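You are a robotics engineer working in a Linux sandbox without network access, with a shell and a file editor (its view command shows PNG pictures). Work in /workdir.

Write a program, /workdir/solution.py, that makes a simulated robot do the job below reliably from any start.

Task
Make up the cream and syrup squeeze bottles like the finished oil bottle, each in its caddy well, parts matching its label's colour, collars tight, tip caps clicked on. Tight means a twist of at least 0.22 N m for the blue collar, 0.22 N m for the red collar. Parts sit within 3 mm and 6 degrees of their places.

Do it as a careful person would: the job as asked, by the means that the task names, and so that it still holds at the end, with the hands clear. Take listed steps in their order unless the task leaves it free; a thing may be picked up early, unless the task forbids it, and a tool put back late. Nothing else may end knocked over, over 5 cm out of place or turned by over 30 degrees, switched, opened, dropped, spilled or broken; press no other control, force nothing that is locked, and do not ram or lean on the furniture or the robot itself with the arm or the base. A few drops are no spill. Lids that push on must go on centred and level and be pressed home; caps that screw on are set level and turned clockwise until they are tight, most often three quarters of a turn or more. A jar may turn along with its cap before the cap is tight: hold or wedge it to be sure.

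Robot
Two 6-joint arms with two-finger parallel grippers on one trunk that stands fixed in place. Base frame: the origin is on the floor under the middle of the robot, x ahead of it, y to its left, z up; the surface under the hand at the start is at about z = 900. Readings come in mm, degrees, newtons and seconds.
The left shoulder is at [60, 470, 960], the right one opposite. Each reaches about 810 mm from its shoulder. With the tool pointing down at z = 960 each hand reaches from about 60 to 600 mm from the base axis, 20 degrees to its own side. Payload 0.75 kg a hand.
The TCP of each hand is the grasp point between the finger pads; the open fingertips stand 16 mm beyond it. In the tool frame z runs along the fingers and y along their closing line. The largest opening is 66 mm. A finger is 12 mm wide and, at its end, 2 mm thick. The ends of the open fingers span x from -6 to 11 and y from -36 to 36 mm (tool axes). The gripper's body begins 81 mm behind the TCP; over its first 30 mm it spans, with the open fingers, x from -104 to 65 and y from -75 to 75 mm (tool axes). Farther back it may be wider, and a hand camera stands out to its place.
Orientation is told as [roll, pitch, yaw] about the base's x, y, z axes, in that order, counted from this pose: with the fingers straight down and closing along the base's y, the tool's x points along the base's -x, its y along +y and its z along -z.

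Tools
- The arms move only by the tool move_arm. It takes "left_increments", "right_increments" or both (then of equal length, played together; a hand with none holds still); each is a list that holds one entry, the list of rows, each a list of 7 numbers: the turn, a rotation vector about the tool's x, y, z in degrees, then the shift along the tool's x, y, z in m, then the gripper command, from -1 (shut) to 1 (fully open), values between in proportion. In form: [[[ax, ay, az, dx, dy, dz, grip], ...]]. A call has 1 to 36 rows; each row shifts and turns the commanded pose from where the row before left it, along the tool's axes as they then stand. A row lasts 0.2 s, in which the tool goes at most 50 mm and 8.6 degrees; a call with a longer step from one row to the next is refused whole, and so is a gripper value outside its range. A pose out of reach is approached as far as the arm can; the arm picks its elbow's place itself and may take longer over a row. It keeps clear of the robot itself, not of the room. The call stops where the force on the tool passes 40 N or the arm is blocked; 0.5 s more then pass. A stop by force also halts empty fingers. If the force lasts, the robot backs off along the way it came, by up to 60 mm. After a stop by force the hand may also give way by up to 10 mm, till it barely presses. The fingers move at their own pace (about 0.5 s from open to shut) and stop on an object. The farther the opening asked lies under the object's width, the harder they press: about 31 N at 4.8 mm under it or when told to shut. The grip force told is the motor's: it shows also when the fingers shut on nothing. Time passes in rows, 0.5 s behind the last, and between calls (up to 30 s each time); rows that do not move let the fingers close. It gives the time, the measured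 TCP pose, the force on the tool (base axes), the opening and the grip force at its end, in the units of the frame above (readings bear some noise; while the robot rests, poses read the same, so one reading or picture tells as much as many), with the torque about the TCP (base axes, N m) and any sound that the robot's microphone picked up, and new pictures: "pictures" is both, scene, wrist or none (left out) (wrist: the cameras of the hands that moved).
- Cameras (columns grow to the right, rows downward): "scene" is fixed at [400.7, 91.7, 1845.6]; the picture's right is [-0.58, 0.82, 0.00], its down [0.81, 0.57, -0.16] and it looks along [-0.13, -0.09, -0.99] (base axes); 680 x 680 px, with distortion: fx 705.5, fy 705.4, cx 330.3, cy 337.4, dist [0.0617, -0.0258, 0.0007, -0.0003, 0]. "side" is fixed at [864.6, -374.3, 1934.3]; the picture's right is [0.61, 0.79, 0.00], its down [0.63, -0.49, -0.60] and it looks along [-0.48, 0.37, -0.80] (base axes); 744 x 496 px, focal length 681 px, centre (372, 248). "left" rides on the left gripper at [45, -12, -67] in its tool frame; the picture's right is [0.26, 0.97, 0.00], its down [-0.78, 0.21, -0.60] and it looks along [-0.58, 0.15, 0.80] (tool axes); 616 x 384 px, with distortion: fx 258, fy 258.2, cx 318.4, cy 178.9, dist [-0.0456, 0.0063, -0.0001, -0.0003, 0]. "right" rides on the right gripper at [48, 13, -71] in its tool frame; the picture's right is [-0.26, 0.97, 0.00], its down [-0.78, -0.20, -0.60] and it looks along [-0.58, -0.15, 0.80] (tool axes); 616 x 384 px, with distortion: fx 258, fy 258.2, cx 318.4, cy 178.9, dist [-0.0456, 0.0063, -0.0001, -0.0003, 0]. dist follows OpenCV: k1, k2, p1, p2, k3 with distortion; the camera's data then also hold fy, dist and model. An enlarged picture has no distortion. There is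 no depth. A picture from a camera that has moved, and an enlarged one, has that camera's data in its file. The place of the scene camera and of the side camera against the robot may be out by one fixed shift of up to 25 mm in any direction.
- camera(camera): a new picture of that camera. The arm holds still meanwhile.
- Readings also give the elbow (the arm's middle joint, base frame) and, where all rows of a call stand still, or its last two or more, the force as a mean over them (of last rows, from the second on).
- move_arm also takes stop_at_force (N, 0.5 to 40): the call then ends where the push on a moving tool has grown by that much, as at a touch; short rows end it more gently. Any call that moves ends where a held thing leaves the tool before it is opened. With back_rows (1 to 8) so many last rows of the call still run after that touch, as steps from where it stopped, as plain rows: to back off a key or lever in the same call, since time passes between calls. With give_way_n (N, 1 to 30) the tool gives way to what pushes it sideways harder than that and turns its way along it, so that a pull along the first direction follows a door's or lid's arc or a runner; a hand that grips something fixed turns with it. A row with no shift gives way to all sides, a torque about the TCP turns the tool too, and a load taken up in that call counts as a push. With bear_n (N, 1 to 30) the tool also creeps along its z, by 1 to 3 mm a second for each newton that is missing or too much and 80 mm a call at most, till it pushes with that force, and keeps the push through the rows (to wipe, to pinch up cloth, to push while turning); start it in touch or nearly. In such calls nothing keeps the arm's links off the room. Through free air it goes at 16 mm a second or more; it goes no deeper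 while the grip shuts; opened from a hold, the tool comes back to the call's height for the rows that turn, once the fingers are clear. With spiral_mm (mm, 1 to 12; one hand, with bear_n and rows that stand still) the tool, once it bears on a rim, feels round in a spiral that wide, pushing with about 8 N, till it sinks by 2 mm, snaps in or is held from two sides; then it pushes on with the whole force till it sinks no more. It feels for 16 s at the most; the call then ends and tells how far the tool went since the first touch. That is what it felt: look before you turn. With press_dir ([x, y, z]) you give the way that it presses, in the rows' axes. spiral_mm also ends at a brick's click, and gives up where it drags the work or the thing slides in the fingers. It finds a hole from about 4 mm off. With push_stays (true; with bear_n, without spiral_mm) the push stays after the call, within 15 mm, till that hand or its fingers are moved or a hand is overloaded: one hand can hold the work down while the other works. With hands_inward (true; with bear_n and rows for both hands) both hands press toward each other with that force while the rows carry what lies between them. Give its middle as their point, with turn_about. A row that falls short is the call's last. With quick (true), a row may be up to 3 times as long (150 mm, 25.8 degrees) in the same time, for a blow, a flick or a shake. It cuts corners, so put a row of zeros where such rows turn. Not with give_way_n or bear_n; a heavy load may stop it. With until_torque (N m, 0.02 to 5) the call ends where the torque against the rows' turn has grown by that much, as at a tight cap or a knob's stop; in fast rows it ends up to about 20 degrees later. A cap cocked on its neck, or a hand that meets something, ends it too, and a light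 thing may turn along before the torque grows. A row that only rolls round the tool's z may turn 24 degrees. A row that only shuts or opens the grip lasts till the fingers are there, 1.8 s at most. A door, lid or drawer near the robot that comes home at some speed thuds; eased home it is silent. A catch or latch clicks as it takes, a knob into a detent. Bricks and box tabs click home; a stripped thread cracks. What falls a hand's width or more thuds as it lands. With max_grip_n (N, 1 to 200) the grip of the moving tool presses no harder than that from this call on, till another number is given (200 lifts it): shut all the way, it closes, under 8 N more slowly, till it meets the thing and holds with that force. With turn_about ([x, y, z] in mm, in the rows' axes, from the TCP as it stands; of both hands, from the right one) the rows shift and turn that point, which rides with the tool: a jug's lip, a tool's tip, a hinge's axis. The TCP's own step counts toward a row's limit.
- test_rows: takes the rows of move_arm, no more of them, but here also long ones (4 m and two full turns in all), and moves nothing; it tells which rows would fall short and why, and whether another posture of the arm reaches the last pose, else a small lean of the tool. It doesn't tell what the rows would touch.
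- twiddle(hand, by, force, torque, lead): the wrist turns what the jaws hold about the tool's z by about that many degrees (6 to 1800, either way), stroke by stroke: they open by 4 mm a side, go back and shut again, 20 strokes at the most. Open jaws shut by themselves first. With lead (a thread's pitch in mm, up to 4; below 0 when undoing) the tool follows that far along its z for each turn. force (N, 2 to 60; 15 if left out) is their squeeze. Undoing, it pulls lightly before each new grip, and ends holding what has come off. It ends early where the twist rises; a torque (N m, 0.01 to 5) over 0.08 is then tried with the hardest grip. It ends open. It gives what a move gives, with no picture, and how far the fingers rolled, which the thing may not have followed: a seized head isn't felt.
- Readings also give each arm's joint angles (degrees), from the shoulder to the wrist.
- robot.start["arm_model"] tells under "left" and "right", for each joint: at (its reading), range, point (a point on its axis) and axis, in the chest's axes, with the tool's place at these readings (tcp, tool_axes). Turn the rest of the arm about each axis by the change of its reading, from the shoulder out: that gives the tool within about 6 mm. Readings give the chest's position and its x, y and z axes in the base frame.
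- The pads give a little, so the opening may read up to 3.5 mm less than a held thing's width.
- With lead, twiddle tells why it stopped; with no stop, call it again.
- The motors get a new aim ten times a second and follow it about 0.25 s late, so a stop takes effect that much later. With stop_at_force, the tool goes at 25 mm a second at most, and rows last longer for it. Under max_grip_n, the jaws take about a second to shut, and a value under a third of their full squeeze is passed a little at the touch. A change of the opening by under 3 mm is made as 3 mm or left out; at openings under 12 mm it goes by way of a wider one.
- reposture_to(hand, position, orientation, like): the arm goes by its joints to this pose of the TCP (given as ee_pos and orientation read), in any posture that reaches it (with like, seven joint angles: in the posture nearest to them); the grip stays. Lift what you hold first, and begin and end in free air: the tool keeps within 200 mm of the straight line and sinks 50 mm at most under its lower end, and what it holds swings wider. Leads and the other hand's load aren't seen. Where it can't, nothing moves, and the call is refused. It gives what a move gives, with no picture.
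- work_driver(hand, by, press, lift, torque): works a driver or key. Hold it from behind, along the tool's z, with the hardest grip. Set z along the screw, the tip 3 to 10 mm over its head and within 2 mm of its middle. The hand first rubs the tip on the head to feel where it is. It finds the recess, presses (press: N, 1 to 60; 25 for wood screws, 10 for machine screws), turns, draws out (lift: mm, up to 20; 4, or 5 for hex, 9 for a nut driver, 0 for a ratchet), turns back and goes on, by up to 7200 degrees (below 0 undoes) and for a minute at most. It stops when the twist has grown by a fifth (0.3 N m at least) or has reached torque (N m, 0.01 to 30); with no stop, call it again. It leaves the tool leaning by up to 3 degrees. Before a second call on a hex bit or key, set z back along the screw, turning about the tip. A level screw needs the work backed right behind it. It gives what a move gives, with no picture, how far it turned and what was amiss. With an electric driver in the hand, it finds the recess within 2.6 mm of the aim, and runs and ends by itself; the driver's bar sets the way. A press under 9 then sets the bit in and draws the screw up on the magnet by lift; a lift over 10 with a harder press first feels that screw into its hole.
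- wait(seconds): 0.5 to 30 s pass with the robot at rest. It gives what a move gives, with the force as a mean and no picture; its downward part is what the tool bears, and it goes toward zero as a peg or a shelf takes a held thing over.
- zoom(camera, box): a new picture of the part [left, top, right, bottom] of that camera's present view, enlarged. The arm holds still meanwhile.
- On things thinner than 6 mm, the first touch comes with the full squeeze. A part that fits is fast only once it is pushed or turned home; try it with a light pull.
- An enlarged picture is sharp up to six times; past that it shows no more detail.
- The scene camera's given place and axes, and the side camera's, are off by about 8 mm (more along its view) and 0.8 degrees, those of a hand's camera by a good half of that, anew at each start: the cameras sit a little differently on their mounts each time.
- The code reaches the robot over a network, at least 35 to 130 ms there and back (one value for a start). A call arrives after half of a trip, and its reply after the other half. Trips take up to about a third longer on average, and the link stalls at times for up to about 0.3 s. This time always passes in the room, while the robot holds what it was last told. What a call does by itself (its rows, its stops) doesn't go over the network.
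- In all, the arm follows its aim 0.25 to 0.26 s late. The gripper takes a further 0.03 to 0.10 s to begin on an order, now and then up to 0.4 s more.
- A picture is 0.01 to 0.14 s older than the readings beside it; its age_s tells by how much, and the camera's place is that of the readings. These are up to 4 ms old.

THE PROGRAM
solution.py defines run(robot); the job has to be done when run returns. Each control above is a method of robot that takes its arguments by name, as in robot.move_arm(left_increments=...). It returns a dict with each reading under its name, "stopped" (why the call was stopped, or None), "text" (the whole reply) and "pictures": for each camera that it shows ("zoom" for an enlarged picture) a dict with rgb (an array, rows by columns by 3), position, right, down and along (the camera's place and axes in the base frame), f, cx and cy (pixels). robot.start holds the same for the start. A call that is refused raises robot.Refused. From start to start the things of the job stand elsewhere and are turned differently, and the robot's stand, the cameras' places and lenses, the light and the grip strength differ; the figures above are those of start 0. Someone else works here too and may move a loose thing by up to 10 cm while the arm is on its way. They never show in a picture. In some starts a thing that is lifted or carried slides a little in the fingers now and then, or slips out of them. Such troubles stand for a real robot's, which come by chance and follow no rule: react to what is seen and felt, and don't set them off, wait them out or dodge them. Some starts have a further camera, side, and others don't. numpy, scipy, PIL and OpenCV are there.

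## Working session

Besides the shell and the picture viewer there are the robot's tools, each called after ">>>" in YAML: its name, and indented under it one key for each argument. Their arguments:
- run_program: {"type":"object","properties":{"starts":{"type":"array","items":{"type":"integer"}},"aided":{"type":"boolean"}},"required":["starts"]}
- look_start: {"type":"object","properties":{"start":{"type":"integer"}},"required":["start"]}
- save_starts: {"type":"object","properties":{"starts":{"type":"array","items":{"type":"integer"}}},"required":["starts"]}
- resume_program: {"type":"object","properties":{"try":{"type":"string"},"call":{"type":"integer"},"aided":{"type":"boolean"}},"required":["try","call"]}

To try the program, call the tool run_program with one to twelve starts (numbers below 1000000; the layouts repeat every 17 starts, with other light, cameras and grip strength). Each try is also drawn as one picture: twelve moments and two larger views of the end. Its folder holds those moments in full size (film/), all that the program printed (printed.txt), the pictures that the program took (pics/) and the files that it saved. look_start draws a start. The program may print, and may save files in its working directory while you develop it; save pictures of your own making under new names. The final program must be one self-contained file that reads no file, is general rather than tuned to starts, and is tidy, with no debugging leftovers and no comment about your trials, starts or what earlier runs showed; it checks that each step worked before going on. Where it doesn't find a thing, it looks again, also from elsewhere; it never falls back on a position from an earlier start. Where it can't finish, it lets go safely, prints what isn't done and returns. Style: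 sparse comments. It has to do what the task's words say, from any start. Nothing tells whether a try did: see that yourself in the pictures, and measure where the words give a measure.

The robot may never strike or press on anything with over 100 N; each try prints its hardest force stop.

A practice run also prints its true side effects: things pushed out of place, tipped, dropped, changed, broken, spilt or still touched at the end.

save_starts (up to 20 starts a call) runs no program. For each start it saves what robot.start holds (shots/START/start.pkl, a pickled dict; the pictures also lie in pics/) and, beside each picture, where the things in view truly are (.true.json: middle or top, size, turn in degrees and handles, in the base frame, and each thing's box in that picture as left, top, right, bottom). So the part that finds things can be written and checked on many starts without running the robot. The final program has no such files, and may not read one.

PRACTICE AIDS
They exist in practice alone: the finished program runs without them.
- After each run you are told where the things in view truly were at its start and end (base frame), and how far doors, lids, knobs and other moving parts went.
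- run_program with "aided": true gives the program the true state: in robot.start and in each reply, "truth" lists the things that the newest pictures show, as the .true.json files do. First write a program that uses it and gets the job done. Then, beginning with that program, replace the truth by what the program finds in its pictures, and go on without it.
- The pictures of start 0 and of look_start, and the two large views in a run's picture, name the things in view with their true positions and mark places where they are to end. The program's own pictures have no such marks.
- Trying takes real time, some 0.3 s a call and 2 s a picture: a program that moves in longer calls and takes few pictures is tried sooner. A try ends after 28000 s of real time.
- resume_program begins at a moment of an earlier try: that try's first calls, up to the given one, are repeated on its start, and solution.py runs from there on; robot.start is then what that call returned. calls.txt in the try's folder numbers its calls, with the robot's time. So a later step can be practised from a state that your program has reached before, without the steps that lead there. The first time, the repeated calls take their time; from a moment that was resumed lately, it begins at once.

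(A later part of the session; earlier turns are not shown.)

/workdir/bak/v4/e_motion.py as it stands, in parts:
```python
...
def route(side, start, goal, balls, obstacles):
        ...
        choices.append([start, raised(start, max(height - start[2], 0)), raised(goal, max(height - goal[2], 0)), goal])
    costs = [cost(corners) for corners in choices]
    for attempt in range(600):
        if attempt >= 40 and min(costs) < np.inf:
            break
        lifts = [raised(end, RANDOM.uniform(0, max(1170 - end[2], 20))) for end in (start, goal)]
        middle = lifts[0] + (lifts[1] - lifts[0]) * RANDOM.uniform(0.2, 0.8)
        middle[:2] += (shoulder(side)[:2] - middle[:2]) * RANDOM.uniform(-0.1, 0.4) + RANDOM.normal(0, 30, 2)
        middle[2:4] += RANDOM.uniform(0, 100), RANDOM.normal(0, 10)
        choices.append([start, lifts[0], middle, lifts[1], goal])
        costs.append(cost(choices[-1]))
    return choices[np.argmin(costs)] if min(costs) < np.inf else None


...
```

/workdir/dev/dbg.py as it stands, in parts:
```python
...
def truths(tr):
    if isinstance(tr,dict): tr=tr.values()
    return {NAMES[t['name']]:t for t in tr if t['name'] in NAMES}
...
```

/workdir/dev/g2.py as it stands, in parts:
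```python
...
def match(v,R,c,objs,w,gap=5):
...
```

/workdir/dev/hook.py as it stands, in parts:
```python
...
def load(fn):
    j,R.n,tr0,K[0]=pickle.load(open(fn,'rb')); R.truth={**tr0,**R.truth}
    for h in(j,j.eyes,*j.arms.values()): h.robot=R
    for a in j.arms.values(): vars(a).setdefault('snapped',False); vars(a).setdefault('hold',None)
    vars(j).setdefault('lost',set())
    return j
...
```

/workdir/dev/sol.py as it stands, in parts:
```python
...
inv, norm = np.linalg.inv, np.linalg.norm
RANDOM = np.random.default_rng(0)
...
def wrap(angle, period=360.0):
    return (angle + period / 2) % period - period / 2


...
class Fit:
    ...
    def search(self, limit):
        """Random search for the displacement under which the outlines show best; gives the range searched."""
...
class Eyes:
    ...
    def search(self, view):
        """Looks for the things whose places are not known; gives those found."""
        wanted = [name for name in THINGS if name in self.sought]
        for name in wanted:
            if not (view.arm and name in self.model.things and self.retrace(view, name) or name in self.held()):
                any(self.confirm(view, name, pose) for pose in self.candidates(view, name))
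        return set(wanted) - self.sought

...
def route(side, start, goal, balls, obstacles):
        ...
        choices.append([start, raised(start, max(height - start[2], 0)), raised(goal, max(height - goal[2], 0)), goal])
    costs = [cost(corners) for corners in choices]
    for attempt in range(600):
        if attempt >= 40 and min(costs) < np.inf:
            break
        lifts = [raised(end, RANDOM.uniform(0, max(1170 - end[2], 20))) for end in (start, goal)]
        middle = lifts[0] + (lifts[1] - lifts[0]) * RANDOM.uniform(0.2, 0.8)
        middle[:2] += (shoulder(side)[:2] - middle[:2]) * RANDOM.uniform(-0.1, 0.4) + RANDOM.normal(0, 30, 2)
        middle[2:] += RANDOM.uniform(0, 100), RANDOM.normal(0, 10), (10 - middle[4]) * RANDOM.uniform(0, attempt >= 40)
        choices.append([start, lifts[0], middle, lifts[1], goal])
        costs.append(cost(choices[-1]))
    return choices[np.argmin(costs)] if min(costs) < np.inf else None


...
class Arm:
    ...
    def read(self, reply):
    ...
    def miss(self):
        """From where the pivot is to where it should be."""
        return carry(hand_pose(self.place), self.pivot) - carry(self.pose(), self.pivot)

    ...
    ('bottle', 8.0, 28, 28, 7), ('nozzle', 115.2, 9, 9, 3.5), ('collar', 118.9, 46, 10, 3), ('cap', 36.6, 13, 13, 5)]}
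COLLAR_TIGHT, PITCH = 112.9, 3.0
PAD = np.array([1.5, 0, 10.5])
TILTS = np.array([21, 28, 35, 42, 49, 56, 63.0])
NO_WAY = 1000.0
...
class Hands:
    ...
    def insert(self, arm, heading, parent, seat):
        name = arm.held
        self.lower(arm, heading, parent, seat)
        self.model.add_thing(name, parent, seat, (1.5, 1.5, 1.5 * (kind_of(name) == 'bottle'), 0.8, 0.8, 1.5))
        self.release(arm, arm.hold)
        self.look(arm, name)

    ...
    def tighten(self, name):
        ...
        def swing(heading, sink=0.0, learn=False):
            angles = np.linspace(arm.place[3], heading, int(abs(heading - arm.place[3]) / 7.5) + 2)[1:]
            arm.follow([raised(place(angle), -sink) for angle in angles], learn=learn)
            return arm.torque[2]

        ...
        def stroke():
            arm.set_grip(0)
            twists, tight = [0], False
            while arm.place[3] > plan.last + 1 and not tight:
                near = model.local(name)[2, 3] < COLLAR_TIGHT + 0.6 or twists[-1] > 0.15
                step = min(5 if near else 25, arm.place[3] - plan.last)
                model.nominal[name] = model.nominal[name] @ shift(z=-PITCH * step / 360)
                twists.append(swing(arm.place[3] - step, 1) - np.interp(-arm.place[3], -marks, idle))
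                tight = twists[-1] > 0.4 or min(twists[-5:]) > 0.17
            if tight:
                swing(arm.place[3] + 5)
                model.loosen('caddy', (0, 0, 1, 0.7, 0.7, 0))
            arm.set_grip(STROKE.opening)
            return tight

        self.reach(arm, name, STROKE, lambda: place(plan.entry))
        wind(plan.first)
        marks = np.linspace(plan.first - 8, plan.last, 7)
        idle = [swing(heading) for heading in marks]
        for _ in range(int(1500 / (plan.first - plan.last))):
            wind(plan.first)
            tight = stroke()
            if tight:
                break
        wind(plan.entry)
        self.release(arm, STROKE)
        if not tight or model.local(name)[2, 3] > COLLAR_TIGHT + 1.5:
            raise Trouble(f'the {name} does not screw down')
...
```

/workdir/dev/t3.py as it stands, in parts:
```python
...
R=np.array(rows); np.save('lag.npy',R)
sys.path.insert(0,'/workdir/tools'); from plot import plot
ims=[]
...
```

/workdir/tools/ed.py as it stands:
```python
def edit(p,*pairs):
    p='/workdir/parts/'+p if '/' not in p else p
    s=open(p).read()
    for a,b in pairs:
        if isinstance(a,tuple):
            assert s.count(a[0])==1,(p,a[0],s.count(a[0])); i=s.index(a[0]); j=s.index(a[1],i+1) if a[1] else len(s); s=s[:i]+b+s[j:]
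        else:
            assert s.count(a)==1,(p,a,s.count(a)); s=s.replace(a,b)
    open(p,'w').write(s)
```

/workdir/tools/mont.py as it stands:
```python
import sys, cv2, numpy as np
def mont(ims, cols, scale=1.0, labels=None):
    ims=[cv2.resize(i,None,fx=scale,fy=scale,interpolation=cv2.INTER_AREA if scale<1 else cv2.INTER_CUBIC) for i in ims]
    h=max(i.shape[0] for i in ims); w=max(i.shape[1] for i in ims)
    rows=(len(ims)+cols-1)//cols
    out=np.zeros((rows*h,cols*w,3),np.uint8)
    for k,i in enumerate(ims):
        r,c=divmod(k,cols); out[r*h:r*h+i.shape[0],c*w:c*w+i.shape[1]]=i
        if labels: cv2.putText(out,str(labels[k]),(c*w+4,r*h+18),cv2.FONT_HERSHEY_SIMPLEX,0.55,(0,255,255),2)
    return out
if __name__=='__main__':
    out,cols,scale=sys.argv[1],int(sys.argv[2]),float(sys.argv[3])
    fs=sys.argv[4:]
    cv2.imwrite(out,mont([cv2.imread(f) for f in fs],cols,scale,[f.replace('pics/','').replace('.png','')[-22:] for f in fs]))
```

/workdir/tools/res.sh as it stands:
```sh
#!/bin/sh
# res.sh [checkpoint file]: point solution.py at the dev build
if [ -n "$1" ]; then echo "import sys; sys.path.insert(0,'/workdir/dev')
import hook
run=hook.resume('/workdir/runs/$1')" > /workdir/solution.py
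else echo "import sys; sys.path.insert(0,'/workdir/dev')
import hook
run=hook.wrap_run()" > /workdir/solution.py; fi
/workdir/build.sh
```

```bash
cd /workdir; cat > dev/t22.py <<'E'
"""twist over idle in the last strokes of each collar"""
import glob,re,sys,numpy as np
for d in sorted(sum((glob.glob('/workdir/runs/%s*'%p) for p in sys.argv[1:]),[])):
    L=open(d+'/log.txt').read().split('\n'); idx=[i for i,l in enumerate(L) if '] == ' in l]+[len(L)]
    for a,b in zip(idx,idx[1:]):
        if '== tighten' not in L[a]: continue
        M=[]
        for l in L[a:b]:
            m=re.search(r'\] +[lr] \d+ \[(.*?)\] miss.*Tz (\S+) w(\S+)',l)
            if m: M.append((float(m.group(1).split()[3]),float(m.group(2)),float(m.group(3))))
        shut=[i for i,m in enumerate(M) if m[2]<42]
        if not shut: continue
        f=shut[0]; j=f-1
        while not all(M[k][0]<M[k-1][0]-1 for k in range(j-5,j+1)): j-=1
        idle=np.array(M[j-6:j+1]); strokes=[]
        for i in shut:
            if i-1 not in shut: strokes.append([])
            strokes[-1].append(M[i][1]-np.interp(-M[i][0],-idle[:,0],idle[:,1]))
        print(d[-3:],L[a].split()[4][0],len(strokes),'w%.1f'%M[shut[-1]][2],' '.join('%.2f'%t for t in strokes[-2][-3:]),'|',' '.join('%.2f'%t for t in strokes[-1][-9:]))
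E
python3 dev/t22.py 019 023; python3 - <<'E'
import pickle,glob
for d in sorted(glob.glob('/workdir/runs/023*')):
    log=pickle.load(open(d+'/log.pkl','rb')); print(d[-3:],max(max(r.get('left_gripper_force',0),r.get('right_gripper_force',0)) for _,_,r in log),end='; ')
E
```

```text
208 r 8 w37.0 0.06 -0.03 0.04 | 0.06 0.04 0.06 0.07 0.12 0.20 0.34 0.46 -0.14
208 b 10 w38.0 0.07 0.07 0.09 | 0.03 0.07 0.19 0.33 0.27 0.30 0.33 -0.20
216 b 10 w37.7 0.01 0.00 -0.04 | 0.01 0.05 0.08 0.33 0.34 0.43 -0.27
216 r 8 w36.8 0.07 0.00 0.04 | 0.06 0.07 0.10 0.19 0.32 0.23 0.37 0.54 -0.07
221 r 8 w37.7 0.00 0.04 0.02 | 0.04 0.02 0.09 0.09 0.15 0.27 0.38 0.43 -0.09
221 b 8 w37.7 0.08 0.09 0.07 | 0.01 0.07 0.10 0.18 0.37 0.28 0.25 0.37 -0.07
222 b 8 w37.4 0.02 0.05 0.04 | 0.07 0.07 0.04 0.06 0.10 0.15 0.36 0.52 -0.10
222 r 10 w36.8 0.10 0.04 0.00 | 0.06 0.11 0.19 0.26 0.45 -0.38
227 r 8 w36.7 0.03 -0.02 0.05 | 0.01 0.02 0.07 0.05 0.10 0.18 0.34 0.48 -0.13
227 b 25 w37.0 -0.01 0.06 0.05 | 0.03 0.11 0.31 0.44 -0.41
229 b 8 w37.5 0.04 0.03 0.02 | 0.02 0.01 0.03 0.02 0.06 0.14 0.22 0.49 -0.19
229 r 8 w37.8 0.05 0.03 0.01 | 0.18 0.19 0.24 0.43 -0.22
232 b 8 w37.0 0.04 0.01 0.08 | 0.18 0.14 0.15 0.18 0.34 0.45 -0.11
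232 r 13 w37.1 -0.02 0.02 0.04 | 0.02 0.05 0.05 0.22 0.44 -0.30
234 b 8 w37.8 0.08 0.04 0.02 | 0.05 0.03 0.09 0.18 0.29 0.34 0.31 0.36 -0.05
234 r 9 w37.0 0.10 0.08 0.08 | 0.12 0.21 0.33 0.34 0.27 0.13 0.48 -0.18
235 r 8 w36.8 0.07 0.06 0.09 | 0.07 -0.02 0.04 0.07 0.10 0.22 0.37 0.44 -0.07
235 b 8 w37.5 0.05 0.04 0.04 | 0.04 0.08 0.19 0.39 0.53 -0.02
236 r 8 w37.8 0.00 0.03 0.00 | 0.05 0.04 0.04 0.11 0.14 0.24 0.35 0.50 -0.06
236 b 8 w37.8 0.00 0.06 0.03 | 0.04 0.03 0.06 0.05 0.07 0.16 0.33 0.47 -0.13
300 r 10 w37.1 0.03 -0.03 0.05 | -0.01 0.04 0.15 0.32 0.39 0.17 0.42 -0.20
300 b 8 w37.1 0.06 0.03 0.05 | 0.09 0.14 0.28 0.34 0.27 0.13 0.27 0.44 -0.24
301 b 10 w36.9 0.03 0.06 0.02 | 0.06 0.01 0.10 0.16 0.27 0.43 -0.31
301 r 8 w36.9 0.02 0.03 -0.01 | 0.05 0.06 0.06 0.04 0.10 0.20 0.35 0.52 -0.29
302 r 8 w37.7 0.05 0.07 0.02 | 0.03 0.01 0.02 0.06 0.10 0.25 0.43 -0.18
302 b 8 w37.7 0.07 0.05 0.02 | 0.05 0.07 0.05 0.12 0.11 0.23 0.41 -0.10
303 r 8 w37.1 0.02 0.06 0.08 | 0.04 0.06 0.21 0.34 0.52 -0.05
303 b 8 w36.9 -0.01 0.02 0.03 | 0.03 0.03 0.09 0.17 0.27 0.16 0.31 0.51 -0.15
304 r 8 w37.8 0.04 0.02 0.05 | 0.03 0.04 0.04 0.05 0.06 0.10 0.23 0.41 -0.15
304 b 8 w37.8 0.00 0.04 0.07 | 0.05 0.10 0.11 0.19 0.29 0.36 0.39 0.47 -0.11
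305 r 10 w36.8 0.07 0.06 0.10 | 0.06 0.15 0.28 0.30 0.27 0.42 -0.33
305 b 8 w38.0 0.06 0.03 0.05 | 0.04 0.03 0.03 0.03 0.10 0.26 0.40 0.46 -0.15
306 r 8 w37.7 0.04 0.05 0.05 | 0.08 0.10 0.07 0.02 0.03 0.12 0.29 0.45 -0.11
306 b 8 w37.7 0.06 0.02 0.06 | 0.01 0.02 0.00 -0.02 0.04 0.09 0.19 0.43 -0.04
308 r 8 w37.0 0.03 0.03 0.03 | 0.04 0.05 0.05 0.06 0.15 0.22 0.36 0.55 -0.09
308 b 10 w37.8 0.00 0.02 0.04 | 0.06 0.11 0.22 0.39 0.29 0.33 0.34 -0.10
309 r 8 w37.6 -0.01 0.06 0.01 | 0.03 0.05 0.04 0.07 0.12 0.16 0.28 0.45 -0.31
309 b 10 w37.6 0.05 0.00 0.03 | 0.11 0.11 0.24 0.36 0.38 0.41 -0.29
310 b 8 w37.7 0.05 0.12 0.09 | 0.02 0.05 0.07 0.18 0.25 0.37 0.16 0.47 -0.07
310 r 8 w37.8 0.02 0.04 0.07 | 0.05 0.07 0.16 0.19 0.23 0.25 0.31 0.29 -0.13
311 b 10 w37.8 0.03 0.05 0.06 | 0.07 0.11 0.25 0.39 0.53 -0.29
311 r 8 w36.9 0.05 0.04 0.07 | 0.03 -0.04 0.02 0.08 0.18 0.28 0.25 0.48 -0.11
300 24.7; 301 32.8; 302 33.9; 303 33.7; 304 28.1; 305 29.6; 306 34.0; 307 33.8; 308 25.7; 309 32.8; 310 30.7; 311 33.7; 
```

```bash
cd /workdir/dev; cat > t23.py <<'E'
"""things that jumped while no hand held them"""
import glob,re,pickle
from dbg import *
for d in sorted(glob.glob('/workdir/runs/01[5-9]*')+glob.glob('/workdir/runs/02[3-9]*')+glob.glob('/workdir/runs/03*')):
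    try: log=pickle.load(open(d+'/log.pkl','rb')); L=open(d+'/log.txt').read().split('\n')
    except Exception: continue
    last={}; out=[]
    for k,(f,kw,r) in enumerate(log):
        for n,t in truths(r.get('truth') or []).items():
            c=np.array(t['centre'],float)
            if n in last:
                p,kk,yaw=last[n]
                if norm(c[:2]-p[:2])>12 and abs(c[2]-p[2])<2 and t['foot_top_z'][0]<902 and not any(re.search(r'^\[(\d+) .*%s in \w+ tool'%n,l) and kk<=int(re.match(r'\[(\d+)',l).group(1))<=k+1 for l in L):
                    ph=[l for l in L if '] == ' in l and int(re.match(r'\[(\d+)',l).group(1))<=k][-1].split()[3:6]
                    out.append('%s %.0fmm %.0fdeg calls %d-%d in %s'%(n,norm(c[:2]-p[:2]),wrap(t['yaw']-yaw),kk,k,' '.join(ph)))
            last[n]=c,k,t['yaw']
    if out: print(d[-12:],'; '.join(out))
E
python3 t23.py
```

```text
017_start214 red nozzle 63mm 3deg calls 375-376 in transfer red nozzle
017_start219 blue nozzle 94mm 2deg calls 309-310 in transfer blue nozzle
018_start216 red nozzle 59mm -1deg calls 403-404 in transfer red nozzle
019_start216 blue nozzle 61mm 1deg calls 169-170 in transfer blue nozzle
019_start222 blue collar 79mm -1deg calls 221-222 in transfer blue collar
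019_start226 caddy 56mm -2deg calls 78-79 in transfer blue bottle; caddy 27mm 0deg calls 79-80 in transfer blue bottle
019_start227 red nozzle 74mm 1deg calls 240-241 in transfer red nozzle
023_start302 red cap 56mm 2deg calls 223-224 in transfer red cap
023_start303 red nozzle 95mm 2deg calls 107-108 in transfer red nozzle
023_start305 blue nozzle 87mm -4deg calls 324-325 in transfer blue nozzle
023_start308 red nozzle 93mm -1deg calls 62-63 in transfer red nozzle
023_start309 red nozzle 59mm 3deg calls 56-57 in transfer red nozzle
023_start311 red cap 55mm -4deg calls 471-472 in transfer red cap
```

```bash
cd /workdir; cat > /tmp/e.py <<'E'
import sys; sys.path.insert(0,'/workdir/tools')
from ed import edit
edit('g_job.py',("""            twists, tight = [0], False
""","""            tight = False
"""),
("""tight = twists[-1] > 0.4 or min(twists[-5:]) > 0.17""","""tight = twists[-1] > AMPLE_TWIST or sum(twist > NEEDED_TWIST for twist in twists[-10:]) >= 6"""),
("""        idle = [swing(heading) for heading in marks]
""","""        idle, twists = [swing(heading) for heading in marks], [0]
"""))
edit('f_plan.py',("""COLLAR_TIGHT, PITCH = 112.9, 3.0
""","""COLLAR_TIGHT, PITCH = 112.9, 3.0
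NEEDED_TWIST, AMPLE_TWIST = 0.22, 0.4
"""))
edit('e_motion.py',("""        middle[2:] += RANDOM.uniform(0, 100), RANDOM.normal(0, 10), (10 - middle[4]) * RANDOM.uniform(0, attempt >= 40)
""","""        middle[2:4] += RANDOM.uniform(0, 100), RANDOM.normal(0, 10)
        if attempt >= 40:
            middle[4] += (10 - middle[4]) * RANDOM.uniform()
"""))
E
python3 /tmp/e.py; tools/res.sh; awk 'length>120' dev/sol.py
```

```text
(no output)
```

>>> run_program:
  starts: [226,231,307,312,313,314,315,316,317,318,324,327]
  aided: true

```text
start 226: the program ran to its end; ended at 948 s after 580 calls; force stops 0; side effects: none; picture: runs/025_start226/film.png
truly, at the start (base frame, mm): stone caddy middle [531.0, 139.0, 918.0], turned 168.0 degrees; cream squeeze bottle middle [546.0, 297.0, 962.0], turned -105.0 degrees; blue nozzle middle [407.0, 22.0, 925.0], turned -21.0 degrees; syrup squeeze bottle middle [455.0, -108.0, 962.0], turned -72.0 degrees; red nozzle middle [391.0, 296.0, 925.0], turned 176.0 degrees; blue collar middle [485.0, 382.0, 908.0], turned 25.0 degrees; blue tip cap middle [378.0, 81.0, 909.0], turned 166.0 degrees; red collar middle [568.0, -12.0, 908.0], turned 63.0 degrees; red tip cap middle [430.0, 230.0, 909.0], turned 68.0 degrees; finished oil bottle middle [565.0, 392.0, 985.0], turned -96.0 degrees
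truly, at the end (base frame, mm): stone caddy middle [531.0, 139.0, 918.0], turned 168.0 degrees; cream squeeze bottle middle [578.0, 129.0, 970.0], turned -101.0 degrees; blue nozzle middle [578.0, 129.0, 1048.0], turned 11.0 degrees; syrup squeeze bottle middle [484.0, 150.0, 970.0], turned -11.0 degrees; red nozzle middle [483.0, 149.0, 1048.0], turned -168.0 degrees; blue collar middle [578.0, 129.0, 1029.0], turned 28.0 degrees; blue tip cap middle [578.0, 129.0, 1069.0], turned -158.0 degrees; red collar middle [484.0, 150.0, 1029.0], turned 24.0 degrees; red tip cap middle [483.0, 149.0, 1069.0], turned 66.0 degrees; finished oil bottle middle [565.0, 392.0, 985.0], turned -96.0 degrees
truly, parts that move: dial turns from 0 (shut) to 355 (open) degrees: 0 at the start, 0 to 0 on the way, 0 at the end; top baking cabinet drawer slides from 0 (shut) to 475 (open) mm: 0 at the start, 0 to 0 on the way, 0 at the end; toaster oven door turns from 0 (shut) to 88 (open) degrees: -0 at the start, -0 to -0 on the way, -0 at the end; second baking cabinet drawer slides from 0 (shut) to 475 (open) mm: 0 at the start, 0 to 0 on the way, 0 at the end; right crockery cupboard door turns from 0 (shut) to 108 (open) degrees: 0 at the start, 0 to 0 on the way, 0 at the end
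Both bottles are made up.
[580 948s] end real 1581s cpu 241s pics 169

start 231: the program ran to its end; ended at 875 s after 522 calls; force stops 0; side effects: none; picture: runs/025_start231/film.png
truly, at the start (base frame, mm): stone caddy middle [445.0, 30.0, 918.0], turned -90.0 degrees; cream squeeze bottle middle [518.0, -103.0, 962.0], turned 1.0 degrees; blue nozzle middle [521.0, -210.0, 925.0], turned 130.0 degrees; syrup squeeze bottle middle [347.0, -128.0, 962.0], turned -103.0 degrees; red nozzle middle [451.0, -126.0, 925.0], turned 155.0 degrees; blue collar middle [529.0, 97.0, 908.0], turned -69.0 degrees; blue tip cap middle [438.0, 170.0, 909.0], turned -75.0 degrees; red collar middle [284.0, -17.0, 908.0], turned 106.0 degrees; red tip cap middle [350.0, -25.0, 909.0], turned -18.0 degrees; finished oil bottle middle [465.0, 292.0, 985.0], turned -96.0 degrees; top baking cabinet drawer middle [477.0, -220.0, 779.0], slid to 0.0 (shut 0.0, open 475.0); mug middle [660.0, 90.0, 947.0], turned 110.0 degrees
truly, at the end (base frame, mm): stone caddy middle [445.0, 30.0, 918.0], turned -91.0 degrees; cream squeeze bottle middle [445.0, 77.0, 970.0], turned 89.0 degrees; blue nozzle middle [445.0, 77.0, 1048.0], turned 141.0 degrees; syrup squeeze bottle middle [444.0, -18.0, 970.0], turned -89.0 degrees; red nozzle middle [444.0, -18.0, 1048.0], turned 178.0 degrees; blue collar middle [445.0, 77.0, 1029.0], turned -138.0 degrees; blue tip cap middle [445.0, 77.0, 1069.0], turned -94.0 degrees; red collar middle [444.0, -18.0, 1029.0], turned 67.0 degrees; red tip cap middle [444.0, -18.0, 1069.0], turned -14.0 degrees; finished oil bottle middle [465.0, 292.0, 985.0], turned -96.0 degrees; steel vanilla cup middle [615.0, 432.0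, 953.0], turned -90.0 degrees; cinnamon stick middle [603.0, 587.0, 942.0], turned -148.0 degrees
truly, parts that move: top baking cabinet drawer slides from 0 (shut) to 475 (open) mm: 0 at the start, 0 to 0 on the way, 0 at the end; toaster oven temperature dial turns from 0 (shut) to 270 (open) degrees: 0 at the start, 0 to 0 on the way, 0 at the end; toaster oven door turns from 0 (shut) to 88 (open) degrees: -0 at the start, -0 to -0 on the way, -0 at the end; toaster oven timer dial turns from 0 (shut) to 270 (open) degrees: 0 at the start, 0 to 0 on the way, 0 at the end; dial turns from 0 (shut) to 355 (open) degrees: 0 at the start, 0 to 0 on the way, 0 at the end
Both bottles are made up.
[522 875s] end real 1384s cpu 168s pics 119

start 307: the program ran to its end; ended at 906 s after 560 calls; force stops 0; side effects: none; picture: runs/025_start307/film.png
truly, at the start (base frame, mm): stone caddy middle [486.0, 63.0, 918.0], turned -88.0 degrees; cream squeeze bottle middle [334.0, 375.0, 962.0], turned -115.0 degrees; blue nozzle middle [392.0, 139.0, 925.0], turned -38.0 degrees; syrup squeeze bottle middle [421.0, -116.0, 962.0], turned -10.0 degrees; red nozzle middle [510.0, -150.0, 925.0], turned -40.0 degrees; blue collar middle [345.0, 23.0, 908.0], turned 171.0 degrees; blue tip cap middle [378.0, 95.0, 909.0], turned 178.0 degrees; red collar middle [297.0, -67.0, 908.0], turned -130.0 degrees; red tip cap middle [421.0, -184.0, 909.0], turned 105.0 degrees; finished oil bottle middle [465.0, 342.0, 985.0], turned -96.0 degrees; top baking cabinet drawer middle [477.0, -170.0, 779.0], slid to 0.0 (shut 0.0, open 475.0); mug middle [660.0, 140.0, 947.0], turned 110.0 degrees
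truly, at the end (base frame, mm): stone caddy middle [486.0, 63.0, 918.0], turned -88.0 degrees; cream squeeze bottle middle [484.0, 112.0, 970.0], turned -178.0 degrees; blue nozzle middle [484.0, 112.0, 1048.0], turned -39.0 degrees; syrup squeeze bottle middle [487.0, 16.0, 970.0], turned 3.0 degrees; red nozzle middle [488.0, 16.0, 1048.0], turned -10.0 degrees; blue collar middle [484.0, 112.0, 1029.0], turned 173.0 degrees; blue tip cap middle [484.0, 112.0, 1069.0], turned 175.0 degrees; red collar middle [487.0, 16.0, 1029.0], turned -99.0 degrees; red tip cap middle [488.0, 16.0, 1069.0], turned 90.0 degrees; finished oil bottle middle [465.0, 342.0, 985.0], turned -96.0 degrees
truly, parts that move: top baking cabinet drawer slides from 0 (shut) to 475 (open) mm: 0 at the start, 0 to 0 on the way, 0 at the end; toaster oven temperature dial turns from 0 (shut) to 270 (open) degrees: 0 at the start, 0 to 0 on the way, 0 at the end; toaster oven timer dial turns from 0 (shut) to 270 (open) degrees: 0 at the start, 0 to 0 on the way, 0 at the end; toaster oven door turns from 0 (shut) to 88 (open) degrees: -0 at the start, -0 to -0 on the way, -0 at the end; second baking cabinet drawer slides from 0 (shut) to 475 (open) mm: 0 at the start, 0 to 0 on the way, 0 at the end; dial turns from 0 (shut) to 355 (open) degrees: 0 at the start, 0 to 0 on the way, 0 at the end; third baking cabinet drawer slides from 0 (shut) to 475 (open) mm: 0 at the start, 0 to 0 on the way, 0 at the end
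Trouble: the blue cap did not click.
Both bottles are made up.
[560 906s] end real 1436s cpu 197s pics 139

start 312: the program ran to its end; ended at 990 s after 592 calls; force stops 0; side effects: none; picture: runs/025_start312/film.png
truly, at the start (base frame, mm): stone caddy middle [477.0, 99.0, 918.0], turned 162.0 degrees; cream squeeze bottle middle [388.0, 308.0, 962.0], turned -119.0 degrees; blue nozzle middle [485.0, 232.0, 925.0], turned 64.0 degrees; syrup squeeze bottle middle [467.0, -294.0, 962.0], turned -86.0 degrees; red nozzle middle [481.0, -111.0, 925.0], turned 49.0 degrees; blue collar middle [437.0, -51.0, 908.0], turned -73.0 degrees; blue tip cap middle [336.0, 187.0, 909.0], turned -101.0 degrees; red collar middle [534.0, -40.0, 908.0], turned -82.0 degrees; red tip cap middle [400.0, 207.0, 909.0], turned 57.0 degrees; finished oil bottle middle [515.0, 292.0, 985.0], turned -96.0 degrees; steel vanilla cup middle [665.0, 432.0, 953.0], turned -90.0 degrees; top baking cabinet drawer middle [527.0, -220.0, 779.0], slid to 0.0 (shut 0.0, open 475.0)
truly, at the end (base frame, mm): stone caddy middle [477.0, 99.0, 918.0], turned 162.0 degrees; cream squeeze bottle middle [522.0, 85.0, 970.0], turned -107.0 degrees; blue nozzle middle [522.0, 85.0, 1048.0], turned 20.0 degrees; syrup squeeze bottle middle [431.0, 114.0, 970.0], turned -17.0 degrees; red nozzle middle [431.0, 114.0, 1048.0], turned 80.0 degrees; blue collar middle [522.0, 85.0, 1029.0], turned -54.0 degrees; blue tip cap middle [522.0, 85.0, 1069.0], turned -87.0 degrees; red collar middle [431.0, 114.0, 1029.0], turned -100.0 degrees; red tip cap middle [431.0, 114.0, 1069.0], turned 52.0 degrees; finished oil bottle middle [515.0, 292.0, 985.0], turned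 -96.0 degrees
truly, parts that move: top baking cabinet drawer slides from 0 (shut) to 475 (open) mm: 0 at the start, 0 to 0 on the way, 0 at the end; toaster oven temperature dial turns from 0 (shut) to 270 (open) degrees: 0 at the start, 0 to 0 on the way, 0 at the end; toaster oven door turns from 0 (shut) to 88 (open) degrees: -0 at the start, -0 to -0 on the way, -0 at the end; dial turns from 0 (shut) to 355 (open) degrees: 0 at the start, 0 to 0 on the way, 0 at the end; second baking cabinet drawer slides from 0 (shut) to 475 (open) mm: 0 at the start, 0 to 0 on the way, 0 at the end; right crockery cupboard door turns from 0 (shut) to 108 (open) degrees: 0 at the start, 0 to 0 on the way, 0 at the end; toaster oven timer dial turns from 0 (shut) to 270 (open) degrees: 0 at the start, 0 to 0 on the way, 0 at the end
Trouble: the way to the blue cap has changed.
Trouble: the red bottle does not show where it should.
Trouble: the red bottle does not show where it should.
Both bottles are made up.
[592 990s] end real 1519s cpu 220s pics 156

start 313: the program ran to its end; ended at 836 s after 516 calls; force stops 0; side effects: none; picture: runs/025_start313/film.png
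truly, at the start (base frame, mm): stone caddy middle [416.0, -7.0, 918.0], turned -2.0 degrees; cream squeeze bottle middle [335.0, 170.0, 962.0], turned 165.0 degrees; blue nozzle middle [315.0, -182.0, 925.0], turned 123.0 degrees; syrup squeeze bottle middle [506.0, -321.0, 962.0], turned 152.0 degrees; red nozzle middle [446.0, -222.0, 925.0], turned -29.0 degrees; blue collar middle [414.0, 121.0, 908.0], turned -22.0 degrees; blue tip cap middle [336.0, 85.0, 909.0], turned -155.0 degrees; red collar middle [383.0, -125.0, 908.0], turned 145.0 degrees; red tip cap middle [413.0, -298.0, 909.0], turned 32.0 degrees; cinnamon stick middle [603.0, 487.0, 942.0], turned -148.0 degrees; steel vanilla cup middle [615.0, 332.0, 953.0], turned -90.0 degrees; finished oil bottle middle [465.0, 192.0, 985.0], turned -96.0 degrees; top baking cabinet drawer middle [477.0, -320.0, 779.0], slid to 0.0 (shut 0.0, open 475.0); tasting spoon middle [730.0, 328.0, 945.0], turned 3.0 degrees; tongs middle [686.0, -120.0, 915.0], turned 0.0 degrees; butcher block board middle [774.0, 583.0, 919.0], turned -90.0 degrees
truly, at the end (base frame, mm): stone caddy middle [416.0, -7.0, 918.0], turned -2.0 degrees; cream squeeze bottle middle [368.0, -5.0, 970.0], turned 89.0 degrees; blue nozzle middle [368.0, -6.0, 1048.0], turned 143.0 degrees; syrup squeeze bottle middle [464.0, -8.0, 970.0], turned -180.0 degrees; red nozzle middle [464.0, -8.0, 1048.0], turned -23.0 degrees; blue collar middle [368.0, -5.0, 1029.0], turned -81.0 degrees; blue tip cap middle [368.0, -6.0, 1069.0], turned -133.0 degrees; red collar middle [464.0, -8.0, 1029.0], turned 76.0 degrees; red tip cap middle [464.0, -8.0, 1069.0], turned 78.0 degrees; finished oil bottle middle [465.0, 192.0, 985.0],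 turned -96.0 degrees
truly, parts that move: top baking cabinet drawer slides from 0 (shut) to 475 (open) mm: 0 at the start, 0 to 0 on the way, 0 at the end; toaster oven door turns from 0 (shut) to 88 (open) degrees: -0 at the start, -0 to -0 on the way, -0 at the end; toaster oven temperature dial turns from 0 (shut) to 270 (open) degrees: 0 at the start, 0 to 0 on the way, 0 at the end; toaster oven timer dial turns from 0 (shut) to 270 (open) degrees: 0 at the start, 0 to 0 on the way, 0 at the end; second baking cabinet drawer slides from 0 (shut) to 475 (open) mm: 0 at the start, 0 to 0 on the way, 0 at the end; dial turns from 0 (shut) to 355 (open) degrees: 0 at the start, 0 to 0 on the way, 0 at the end; third baking cabinet drawer slides from 0 (shut) to 475 (open) mm: 0 at the start, 0 to 0 on the way, 0 at the end; right crockery cupboard door turns from 0 (shut) to 108 (open) degrees: 0 at the start, 0 to 0 on the way, 0 at the end
Both bottles are made up.
[516 836s] end real 1305s cpu 161s pics 119

start 314: the program ran to its end; ended at 861 s after 495 calls; force stops 0; side effects: none; picture: runs/025_start314/film.png
truly, at the start (base frame, mm): stone caddy middle [445.0, 30.0, 918.0], turned -90.0 degrees; cream squeeze bottle middle [330.0, 44.0, 962.0], turned -127.0 degrees; blue nozzle middle [488.0, 205.0, 925.0], turned -10.0 degrees; syrup squeeze bottle middle [475.0, -134.0, 962.0], turned 134.0 degrees; red nozzle middle [398.0, 170.0, 925.0], turned -4.0 degrees; blue collar middle [340.0, 125.0, 908.0], turned 79.0 degrees; blue tip cap middle [304.0, 231.0, 909.0], turned 101.0 degrees; red collar middle [334.0, -80.0, 908.0], turned 46.0 degrees; red tip cap middle [400.0, -155.0, 909.0], turned 147.0 degrees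; finished oil bottle middle [465.0, 292.0, 985.0], turned -96.0 degrees; top baking cabinet drawer middle [477.0, -220.0, 779.0], slid to 0.0 (shut 0.0, open 475.0); steel vanilla cup middle [615.0, 432.0, 953.0], turned -90.0 degrees; mug middle [660.0, 90.0, 947.0], turned 110.0 degrees
truly, at the end (base frame, mm): stone caddy middle [445.0, 30.0, 918.0], turned -90.0 degrees; cream squeeze bottle middle [446.0, 78.0, 970.0], turned -180.0 degrees; blue nozzle middle [446.0, 79.0, 1048.0], turned -85.0 degrees; syrup squeeze bottle middle [445.0, -18.0, 970.0], turned -180.0 degrees; red nozzle middle [445.0, -18.0, 1048.0], turned -38.0 degrees; blue collar middle [446.0, 78.0, 1029.0], turned 48.0 degrees; blue tip cap middle [446.0, 79.0, 1069.0], turned 101.0 degrees; red collar middle [445.0, -18.0, 1029.0], turned 52.0 degrees; red tip cap middle [445.0, -18.0, 1069.0], turned 175.0 degrees; finished oil bottle middle [465.0, 292.0, 985.0], turned -96.0 degrees; steel vanilla cup middle [615.0, 432.0, 953.0], turned -90.0 degrees
truly, parts that move: top baking cabinet drawer slides from 0 (shut) to 475 (open) mm: 0 at the start, 0 to 0 on the way, 0 at the end; toaster oven temperature dial turns from 0 (shut) to 270 (open) degrees: 0 at the start, 0 to 0 on the way, 0 at the end; toaster oven door turns from 0 (shut) to 88 (open) degrees: -0 at the start, -0 to -0 on the way, -0 at the end; toaster oven timer dial turns from 0 (shut) to 270 (open) degrees: 0 at the start, 0 to 0 on the way, 0 at the end; dial turns from 0 (shut) to 355 (open) degrees: 0 at the start, 0 to 0 on the way, 0 at the end
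Both bottles are made up.
[495 861s] end real 1295s cpu 154s pics 117

start 315: the program ran to its end; ended at 870 s after 493 calls; force stops 0; side effects: none; picture: runs/025_start315/film.png
truly, at the start (base frame, mm): stone caddy middle [470.0, 37.0, 918.0], turned -95.0 degrees; cream squeeze bottle middle [378.0, 201.0, 962.0], turned 129.0 degrees; blue nozzle middle [380.0, 7.0, 925.0], turned 93.0 degrees; syrup squeeze bottle middle [345.0, -56.0, 962.0], turned -53.0 degrees; red nozzle middle [308.0, 259.0, 925.0], turned 1.0 degrees; blue collar middle [519.0, 229.0, 908.0], turned 9.0 degrees; blue tip cap middle [379.0, 124.0, 909.0], turned -117.0 degrees; red collar middle [313.0, 94.0, 908.0], turned -148.0 degrees; red tip cap middle [458.0, -171.0, 909.0], turned 109.0 degrees; finished oil bottle middle [465.0, 342.0, 985.0], turned -96.0 degrees; top baking cabinet drawer middle [477.0, -170.0, 779.0], slid to 0.0 (shut 0.0, open 475.0); mug middle [660.0, 140.0, 947.0], turned 110.0 degrees
truly, at the end (base frame, mm): stone caddy middle [470.0, 37.0, 918.0], turned -95.0 degrees; cream squeeze bottle middle [473.0, 86.0, 970.0], turned 176.0 degrees; blue nozzle middle [473.0, 86.0, 1048.0], turned 115.0 degrees; syrup squeeze bottle middle [465.0, -11.0, 970.0], turned -4.0 degrees; red nozzle middle [466.0, -11.0, 1048.0], turned -1.0 degrees; blue collar middle [473.0, 86.0, 1029.0], turned -54.0 degrees; blue tip cap middle [473.0, 86.0, 1069.0], turned -88.0 degrees; red collar middle [465.0, -11.0, 1029.0], turned -165.0 degrees; red tip cap middle [466.0, -11.0, 1069.0], turned 147.0 degrees; finished oil bottle middle [465.0, 342.0, 985.0], turned -96.0 degrees; steel vanilla cup middle [615.0, 482.0, 953.0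], turned -90.0 degrees
truly, parts that move: top baking cabinet drawer slides from 0 (shut) to 475 (open) mm: 0 at the start, 0 to 0 on the way, 0 at the end; toaster oven temperature dial turns from 0 (shut) to 270 (open) degrees: 0 at the start, 0 to 0 on the way, 0 at the end; toaster oven timer dial turns from 0 (shut) to 270 (open) degrees: 0 at the start, 0 to 0 on the way, 0 at the end; toaster oven door turns from 0 (shut) to 88 (open) degrees: -0 at the start, -0 to -0 on the way, -0 at the end; dial turns from 0 (shut) to 355 (open) degrees: 0 at the start, 0 to 0 on the way, 0 at the end
Both bottles are made up.
[493 870s] end real 1330s cpu 167s pics 114

start 316: the program ran to its end; ended at 900 s after 536 calls; force stops 0; side effects: none; picture: runs/025_start316/film.png
truly, at the start (base frame, mm): stone caddy middle [445.0, 30.0, 918.0], turned -90.0 degrees; cream squeeze bottle middle [518.0, -103.0, 962.0], turned 1.0 degrees; blue nozzle middle [521.0, -210.0, 925.0], turned 130.0 degrees; syrup squeeze bottle middle [347.0, -128.0, 962.0], turned -103.0 degrees; red nozzle middle [451.0, -126.0, 925.0], turned 155.0 degrees; blue collar middle [529.0, 97.0, 908.0], turned -69.0 degrees; blue tip cap middle [438.0, 170.0, 909.0], turned -75.0 degrees; red collar middle [284.0, -17.0, 908.0], turned 106.0 degrees; red tip cap middle [350.0, -25.0, 909.0], turned -18.0 degrees; finished oil bottle middle [465.0, 292.0, 985.0], turned -96.0 degrees; mug middle [660.0, 90.0, 947.0], turned 110.0 degrees
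truly, at the end (base frame, mm): stone caddy middle [444.0, 29.0, 918.0], turned -92.0 degrees; cream squeeze bottle middle [445.0, 78.0, 970.0], turned 89.0 degrees; blue nozzle middle [445.0, 78.0, 1048.0], turned 175.0 degrees; syrup squeeze bottle middle [442.0, -19.0, 970.0], turned -91.0 degrees; red nozzle middle [442.0, -19.0, 1048.0], turned 175.0 degrees; blue collar middle [445.0, 78.0, 1029.0], turned -125.0 degrees; blue tip cap middle [445.0, 78.0, 1069.0], turned -95.0 degrees; red collar middle [442.0, -19.0, 1029.0], turned 88.0 degrees; red tip cap middle [442.0, -19.0, 1069.0], turned -3.0 degrees; finished oil bottle middle [465.0, 292.0, 985.0], turned -96.0 degrees; steel vanilla cup middle [615.0, 432.0, 953.0], turned -90.0 degrees
truly, parts that move: top baking cabinet drawer slides from 0 (shut) to 475 (open) mm: 0 at the start, 0 to 0 on the way, 0 at the end; toaster oven temperature dial turns from 0 (shut) to 270 (open) degrees: 0 at the start, 0 to 0 on the way, 0 at the end; toaster oven door turns from 0 (shut) to 88 (open) degrees: -0 at the start, -0 to -0 on the way, -0 at the end; toaster oven timer dial turns from 0 (shut) to 270 (open) degrees: 0 at the start, 0 to 0 on the way, 0 at the end; dial turns from 0 (shut) to 355 (open) degrees: 0 at the start, 0 to 0 on the way, 0 at the end; second baking cabinet drawer slides from 0 (shut) to 475 (open) mm: 0 at the start, 0 to 0 on the way, 0 at the end
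Both bottles are made up.
[536 900s] end real 1415s cpu 183s pics 126

start 317: the program ran to its end; ended at 975 s after 563 calls; force stops 0; side effects: none; picture: runs/025_start317/film.png
truly, at the start (base frame, mm): stone caddy middle [511.0, -60.0, 918.0], turned 73.0 degrees; cream squeeze bottle middle [570.0, 107.0, 962.0], turned -17.0 degrees; blue nozzle middle [479.0, -289.0, 925.0], turned 80.0 degrees; syrup squeeze bottle middle [428.0, -210.0, 962.0], turned -90.0 degrees; red nozzle middle [371.0, -151.0, 925.0], turned 97.0 degrees; blue collar middle [385.0, 134.0, 908.0], turned 142.0 degrees; blue tip cap middle [392.0, -9.0, 909.0], turned -69.0 degrees; red collar middle [393.0, -319.0, 908.0], turned -149.0 degrees; red tip cap middle [541.0, -210.0, 909.0], turned 121.0 degrees; finished oil bottle middle [515.0, 192.0, 985.0], turned -96.0 degrees
truly, at the end (base frame, mm): stone caddy middle [511.0, -60.0, 918.0], turned 73.0 degrees; cream squeeze bottle middle [497.0, -106.0, 970.0], turned -16.0 degrees; blue nozzle middle [497.0, -106.0, 1048.0], turned 107.0 degrees; syrup squeeze bottle middle [525.0, -14.0, 970.0], turned -16.0 degrees; red nozzle middle [525.0, -14.0, 1048.0], turned 120.0 degrees; blue collar middle [497.0, -106.0, 1029.0], turned 108.0 degrees; blue tip cap middle [497.0, -106.0, 1069.0], turned -83.0 degrees; red collar middle [525.0, -14.0, 1029.0], turned -116.0 degrees; red tip cap middle [524.0, -14.0, 1070.0], turned 157.0 degrees; finished oil bottle middle [515.0, 192.0, 985.0], turned -96.0 degrees
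truly, parts that move: top baking cabinet drawer slides from 0 (shut) to 475 (open) mm: 0 at the start, 0 to 0 on the way, 0 at the end; toaster oven door turns from 0 (shut) to 88 (open) degrees: -0 at the start, -0 to -0 on the way, -0 at the end; toaster oven temperature dial turns from 0 (shut) to 270 (open) degrees: 0 at the start, 0 to 0 on the way, 0 at the end; toaster oven timer dial turns from 0 (shut) to 270 (open) degrees: 0 at the start, 0 to 0 on the way, 0 at the end; dial turns from 0 (shut) to 355 (open) degrees: 0 at the start, 0 to 0 on the way, 0 at the end; right crockery cupboard door turns from 0 (shut) to 108 (open) degrees: 0 at the start, 0 to 0 on the way, 0 at the end
Trouble: the red cap did not click.
Both bottles are made up.
[563 975s] end real 1490s cpu 179s pics 131

start 318: the program ran to its end; ended at 936 s after 544 calls; force stops 0; side effects: none; picture: runs/025_start318/film.png
truly, at the start (base frame, mm): stone caddy middle [422.0, -1.0, 918.0], turned 172.0 degrees; cream squeeze bottle middle [517.0, 103.0, 962.0], turned -84.0 degrees; blue nozzle middle [337.0, 204.0, 925.0], turned 115.0 degrees; syrup squeeze bottle middle [421.0, -217.0, 962.0], turned -176.0 degrees; red nozzle middle [295.0, -176.0, 925.0], turned -57.0 degrees; blue collar middle [361.0, 136.0, 908.0], turned -66.0 degrees; blue tip cap middle [414.0, 97.0, 909.0], turned 113.0 degrees; red collar middle [454.0, -140.0, 908.0], turned 141.0 degrees; red tip cap middle [317.0, -262.0, 909.0], turned 8.0 degrees; finished oil bottle middle [465.0, 242.0, 985.0], turned -96.0 degrees; top baking cabinet drawer middle [477.0, -270.0, 779.0], slid to 0.0 (shut 0.0, open 475.0); tongs middle [686.0, -70.0, 915.0], turned 0.0 degrees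; mug middle [660.0, 40.0, 947.0], turned 110.0 degrees
truly, at the end (base frame, mm): stone caddy middle [422.0, -1.0, 918.0], turned 172.0 degrees; cream squeeze bottle middle [469.0, -8.0, 970.0], turned -98.0 degrees; blue nozzle middle [469.0, -8.0, 1048.0], turned 86.0 degrees; syrup squeeze bottle middle [375.0, 6.0, 970.0], turned -97.0 degrees; red nozzle middle [376.0, 6.0, 1048.0], turned -46.0 degrees; blue collar middle [469.0, -8.0, 1029.0], turned -56.0 degrees; blue tip cap middle [468.0, -8.0, 1070.0], turned 74.0 degrees; red collar middle [375.0, 6.0, 1029.0], turned 136.0 degrees; red tip cap middle [376.0, 6.0, 1069.0], turned 59.0 degrees; finished oil bottle middle [465.0, 242.0, 985.0], turned -96.0 degrees
truly, parts that move: top baking cabinet drawer slides from 0 (shut) to 475 (open) mm: 0 at the start, 0 to 0 on the way, 0 at the end; toaster oven door turns from 0 (shut) to 88 (open) degrees: -0 at the start, -0 to -0 on the way, -0 at the end; toaster oven temperature dial turns from 0 (shut) to 270 (open) degrees: 0 at the start, 0 to 0 on the way, 0 at the end; toaster oven timer dial turns from 0 (shut) to 270 (open) degrees: 0 at the start, 0 to 0 on the way, 0 at the end; dial turns from 0 (shut) to 355 (open) degrees: 0 at the start, 0 to 0 on the way, 0 at the end; second baking cabinet drawer slides from 0 (shut) to 475 (open) mm: 0 at the start, 0 to 0 on the way, 0 at the end
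Both bottles are made up.
[544 936s] end real 1406s cpu 164s pics 124

start 324: the program ran to its end; ended at 861 s after 514 calls; force stops 0; side effects: none; picture: runs/025_start324/film.png
truly, at the start (base frame, mm): stone caddy middle [486.0, 63.0, 918.0], turned -88.0 degrees; cream squeeze bottle middle [334.0, 375.0, 962.0], turned -115.0 degrees; blue nozzle middle [392.0, 139.0, 925.0], turned -38.0 degrees; syrup squeeze bottle middle [421.0, -116.0, 962.0], turned -10.0 degrees; red nozzle middle [510.0, -150.0, 925.0], turned -40.0 degrees; blue collar middle [345.0, 23.0, 908.0], turned 171.0 degrees; blue tip cap middle [378.0, 95.0, 909.0], turned 178.0 degrees; red collar middle [297.0, -67.0, 908.0], turned -130.0 degrees; red tip cap middle [421.0, -184.0, 909.0], turned 105.0 degrees; finished oil bottle middle [465.0, 342.0, 985.0], turned -96.0 degrees; mug middle [660.0, 140.0, 947.0], turned 110.0 degrees; top baking cabinet drawer middle [477.0, -170.0, 779.0], slid to 0.0 (shut 0.0, open 475.0); tongs middle [686.0, 29.0, 915.0], turned 0.0 degrees
truly, at the end (base frame, mm): stone caddy middle [486.0, 63.0, 918.0], turned -88.0 degrees; cream squeeze bottle middle [484.0, 112.0, 970.0], turned -177.0 degrees; blue nozzle middle [484.0, 112.0, 1048.0], turned -35.0 degrees; syrup squeeze bottle middle [488.0, 16.0, 970.0], turned 3.0 degrees; red nozzle middle [488.0, 16.0, 1048.0], turned -26.0 degrees; blue collar middle [484.0, 112.0, 1029.0], turned 175.0 degrees; blue tip cap middle [484.0, 112.0, 1069.0], turned -160.0 degrees; red collar middle [488.0, 16.0, 1029.0], turned -97.0 degrees; red tip cap middle [488.0, 16.0, 1069.0], turned 90.0 degrees; finished oil bottle middle [465.0, 342.0, 985.0], turned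 -96.0 degrees; steel vanilla cup middle [615.0, 482.0, 953.0], turned -90.0 degrees
truly, parts that move: top baking cabinet drawer slides from 0 (shut) to 475 (open) mm: 0 at the start, 0 to 0 on the way, 0 at the end; toaster oven temperature dial turns from 0 (shut) to 270 (open) degrees: 0 at the start, 0 to 0 on the way, 0 at the end; toaster oven timer dial turns from 0 (shut) to 270 (open) degrees: 0 at the start, 0 to 0 on the way, 0 at the end; toaster oven door turns from 0 (shut) to 88 (open) degrees: -0 at the start, -0 to -0 on the way, -0 at the end; second baking cabinet drawer slides from 0 (shut) to 475 (open) mm: 0 at the start, 0 to 0 on the way, 0 at the end; dial turns from 0 (shut) to 355 (open) degrees: 0 at the start, 0 to 0 on the way, 0 at the end
Both bottles are made up.
[514 861s] end real 1326s cpu 159s pics 120

start 327: the program ran to its end; ended at 951 s after 575 calls; force stops 0; side effects: none; picture: runs/025_start327/film.png
truly, at the start (base frame, mm): stone caddy middle [465.0, 70.0, 918.0], turned 104.0 degrees; cream squeeze bottle middle [429.0, 327.0, 962.0], turned 106.0 degrees; blue nozzle middle [371.0, 228.0, 925.0], turned 81.0 degrees; syrup squeeze bottle middle [364.0, -109.0, 962.0], turned 158.0 degrees; red nozzle middle [501.0, -152.0, 925.0], turned 57.0 degrees; blue collar middle [339.0, 21.0, 908.0], turned -105.0 degrees; blue tip cap middle [342.0, 274.0, 909.0], turned -61.0 degrees; red collar middle [492.0, -78.0, 908.0], turned 41.0 degrees; red tip cap middle [434.0, -102.0, 909.0], turned -160.0 degrees; finished oil bottle middle [515.0, 292.0, 985.0], turned -96.0 degrees; top baking cabinet drawer middle [527.0, -220.0, 779.0], slid to 0.0 (shut 0.0, open 475.0)
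truly, at the end (base frame, mm): stone caddy middle [465.0, 70.0, 918.0], turned 104.0 degrees; cream squeeze bottle middle [477.0, 23.0, 970.0], turned 15.0 degrees; blue nozzle middle [477.0, 23.0, 1048.0], turned 101.0 degrees; syrup squeeze bottle middle [453.0, 117.0, 970.0], turned 14.0 degrees; red nozzle middle [454.0, 117.0, 1048.0], turned 53.0 degrees; blue collar middle [477.0, 23.0, 1029.0], turned -80.0 degrees; blue tip cap middle [477.0, 23.0, 1069.0], turned -55.0 degrees; red collar middle [453.0, 117.0, 1029.0], turned 36.0 degrees; red tip cap middle [454.0, 117.0, 1069.0], turned -166.0 degrees; finished oil bottle middle [515.0, 292.0, 985.0], turned -96.0 degrees
truly, parts that move: top baking cabinet drawer slides from 0 (shut) to 475 (open) mm: 0 at the start, 0 to 0 on the way, 0 at the end; toaster oven temperature dial turns from 0 (shut) to 270 (open) degrees: 0 at the start, 0 to 0 on the way, 0 at the end; dial turns from 0 (shut) to 355 (open) degrees: 0 at the start, 0 to 0 on the way, 0 at the end; right crockery cupboard door turns from 0 (shut) to 108 (open) degrees: 0 at the start, 0 to 0 on the way, 0 at the end; toaster oven door turns from 0 (shut) to 88 (open) degrees: -0 at the start, -0 to -0 on the way, -0 at the end
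Trouble: the red bottle does not go into its seat.
Both bottles are made up.
[575 951s] end real 1451s cpu 177s pics 139
```

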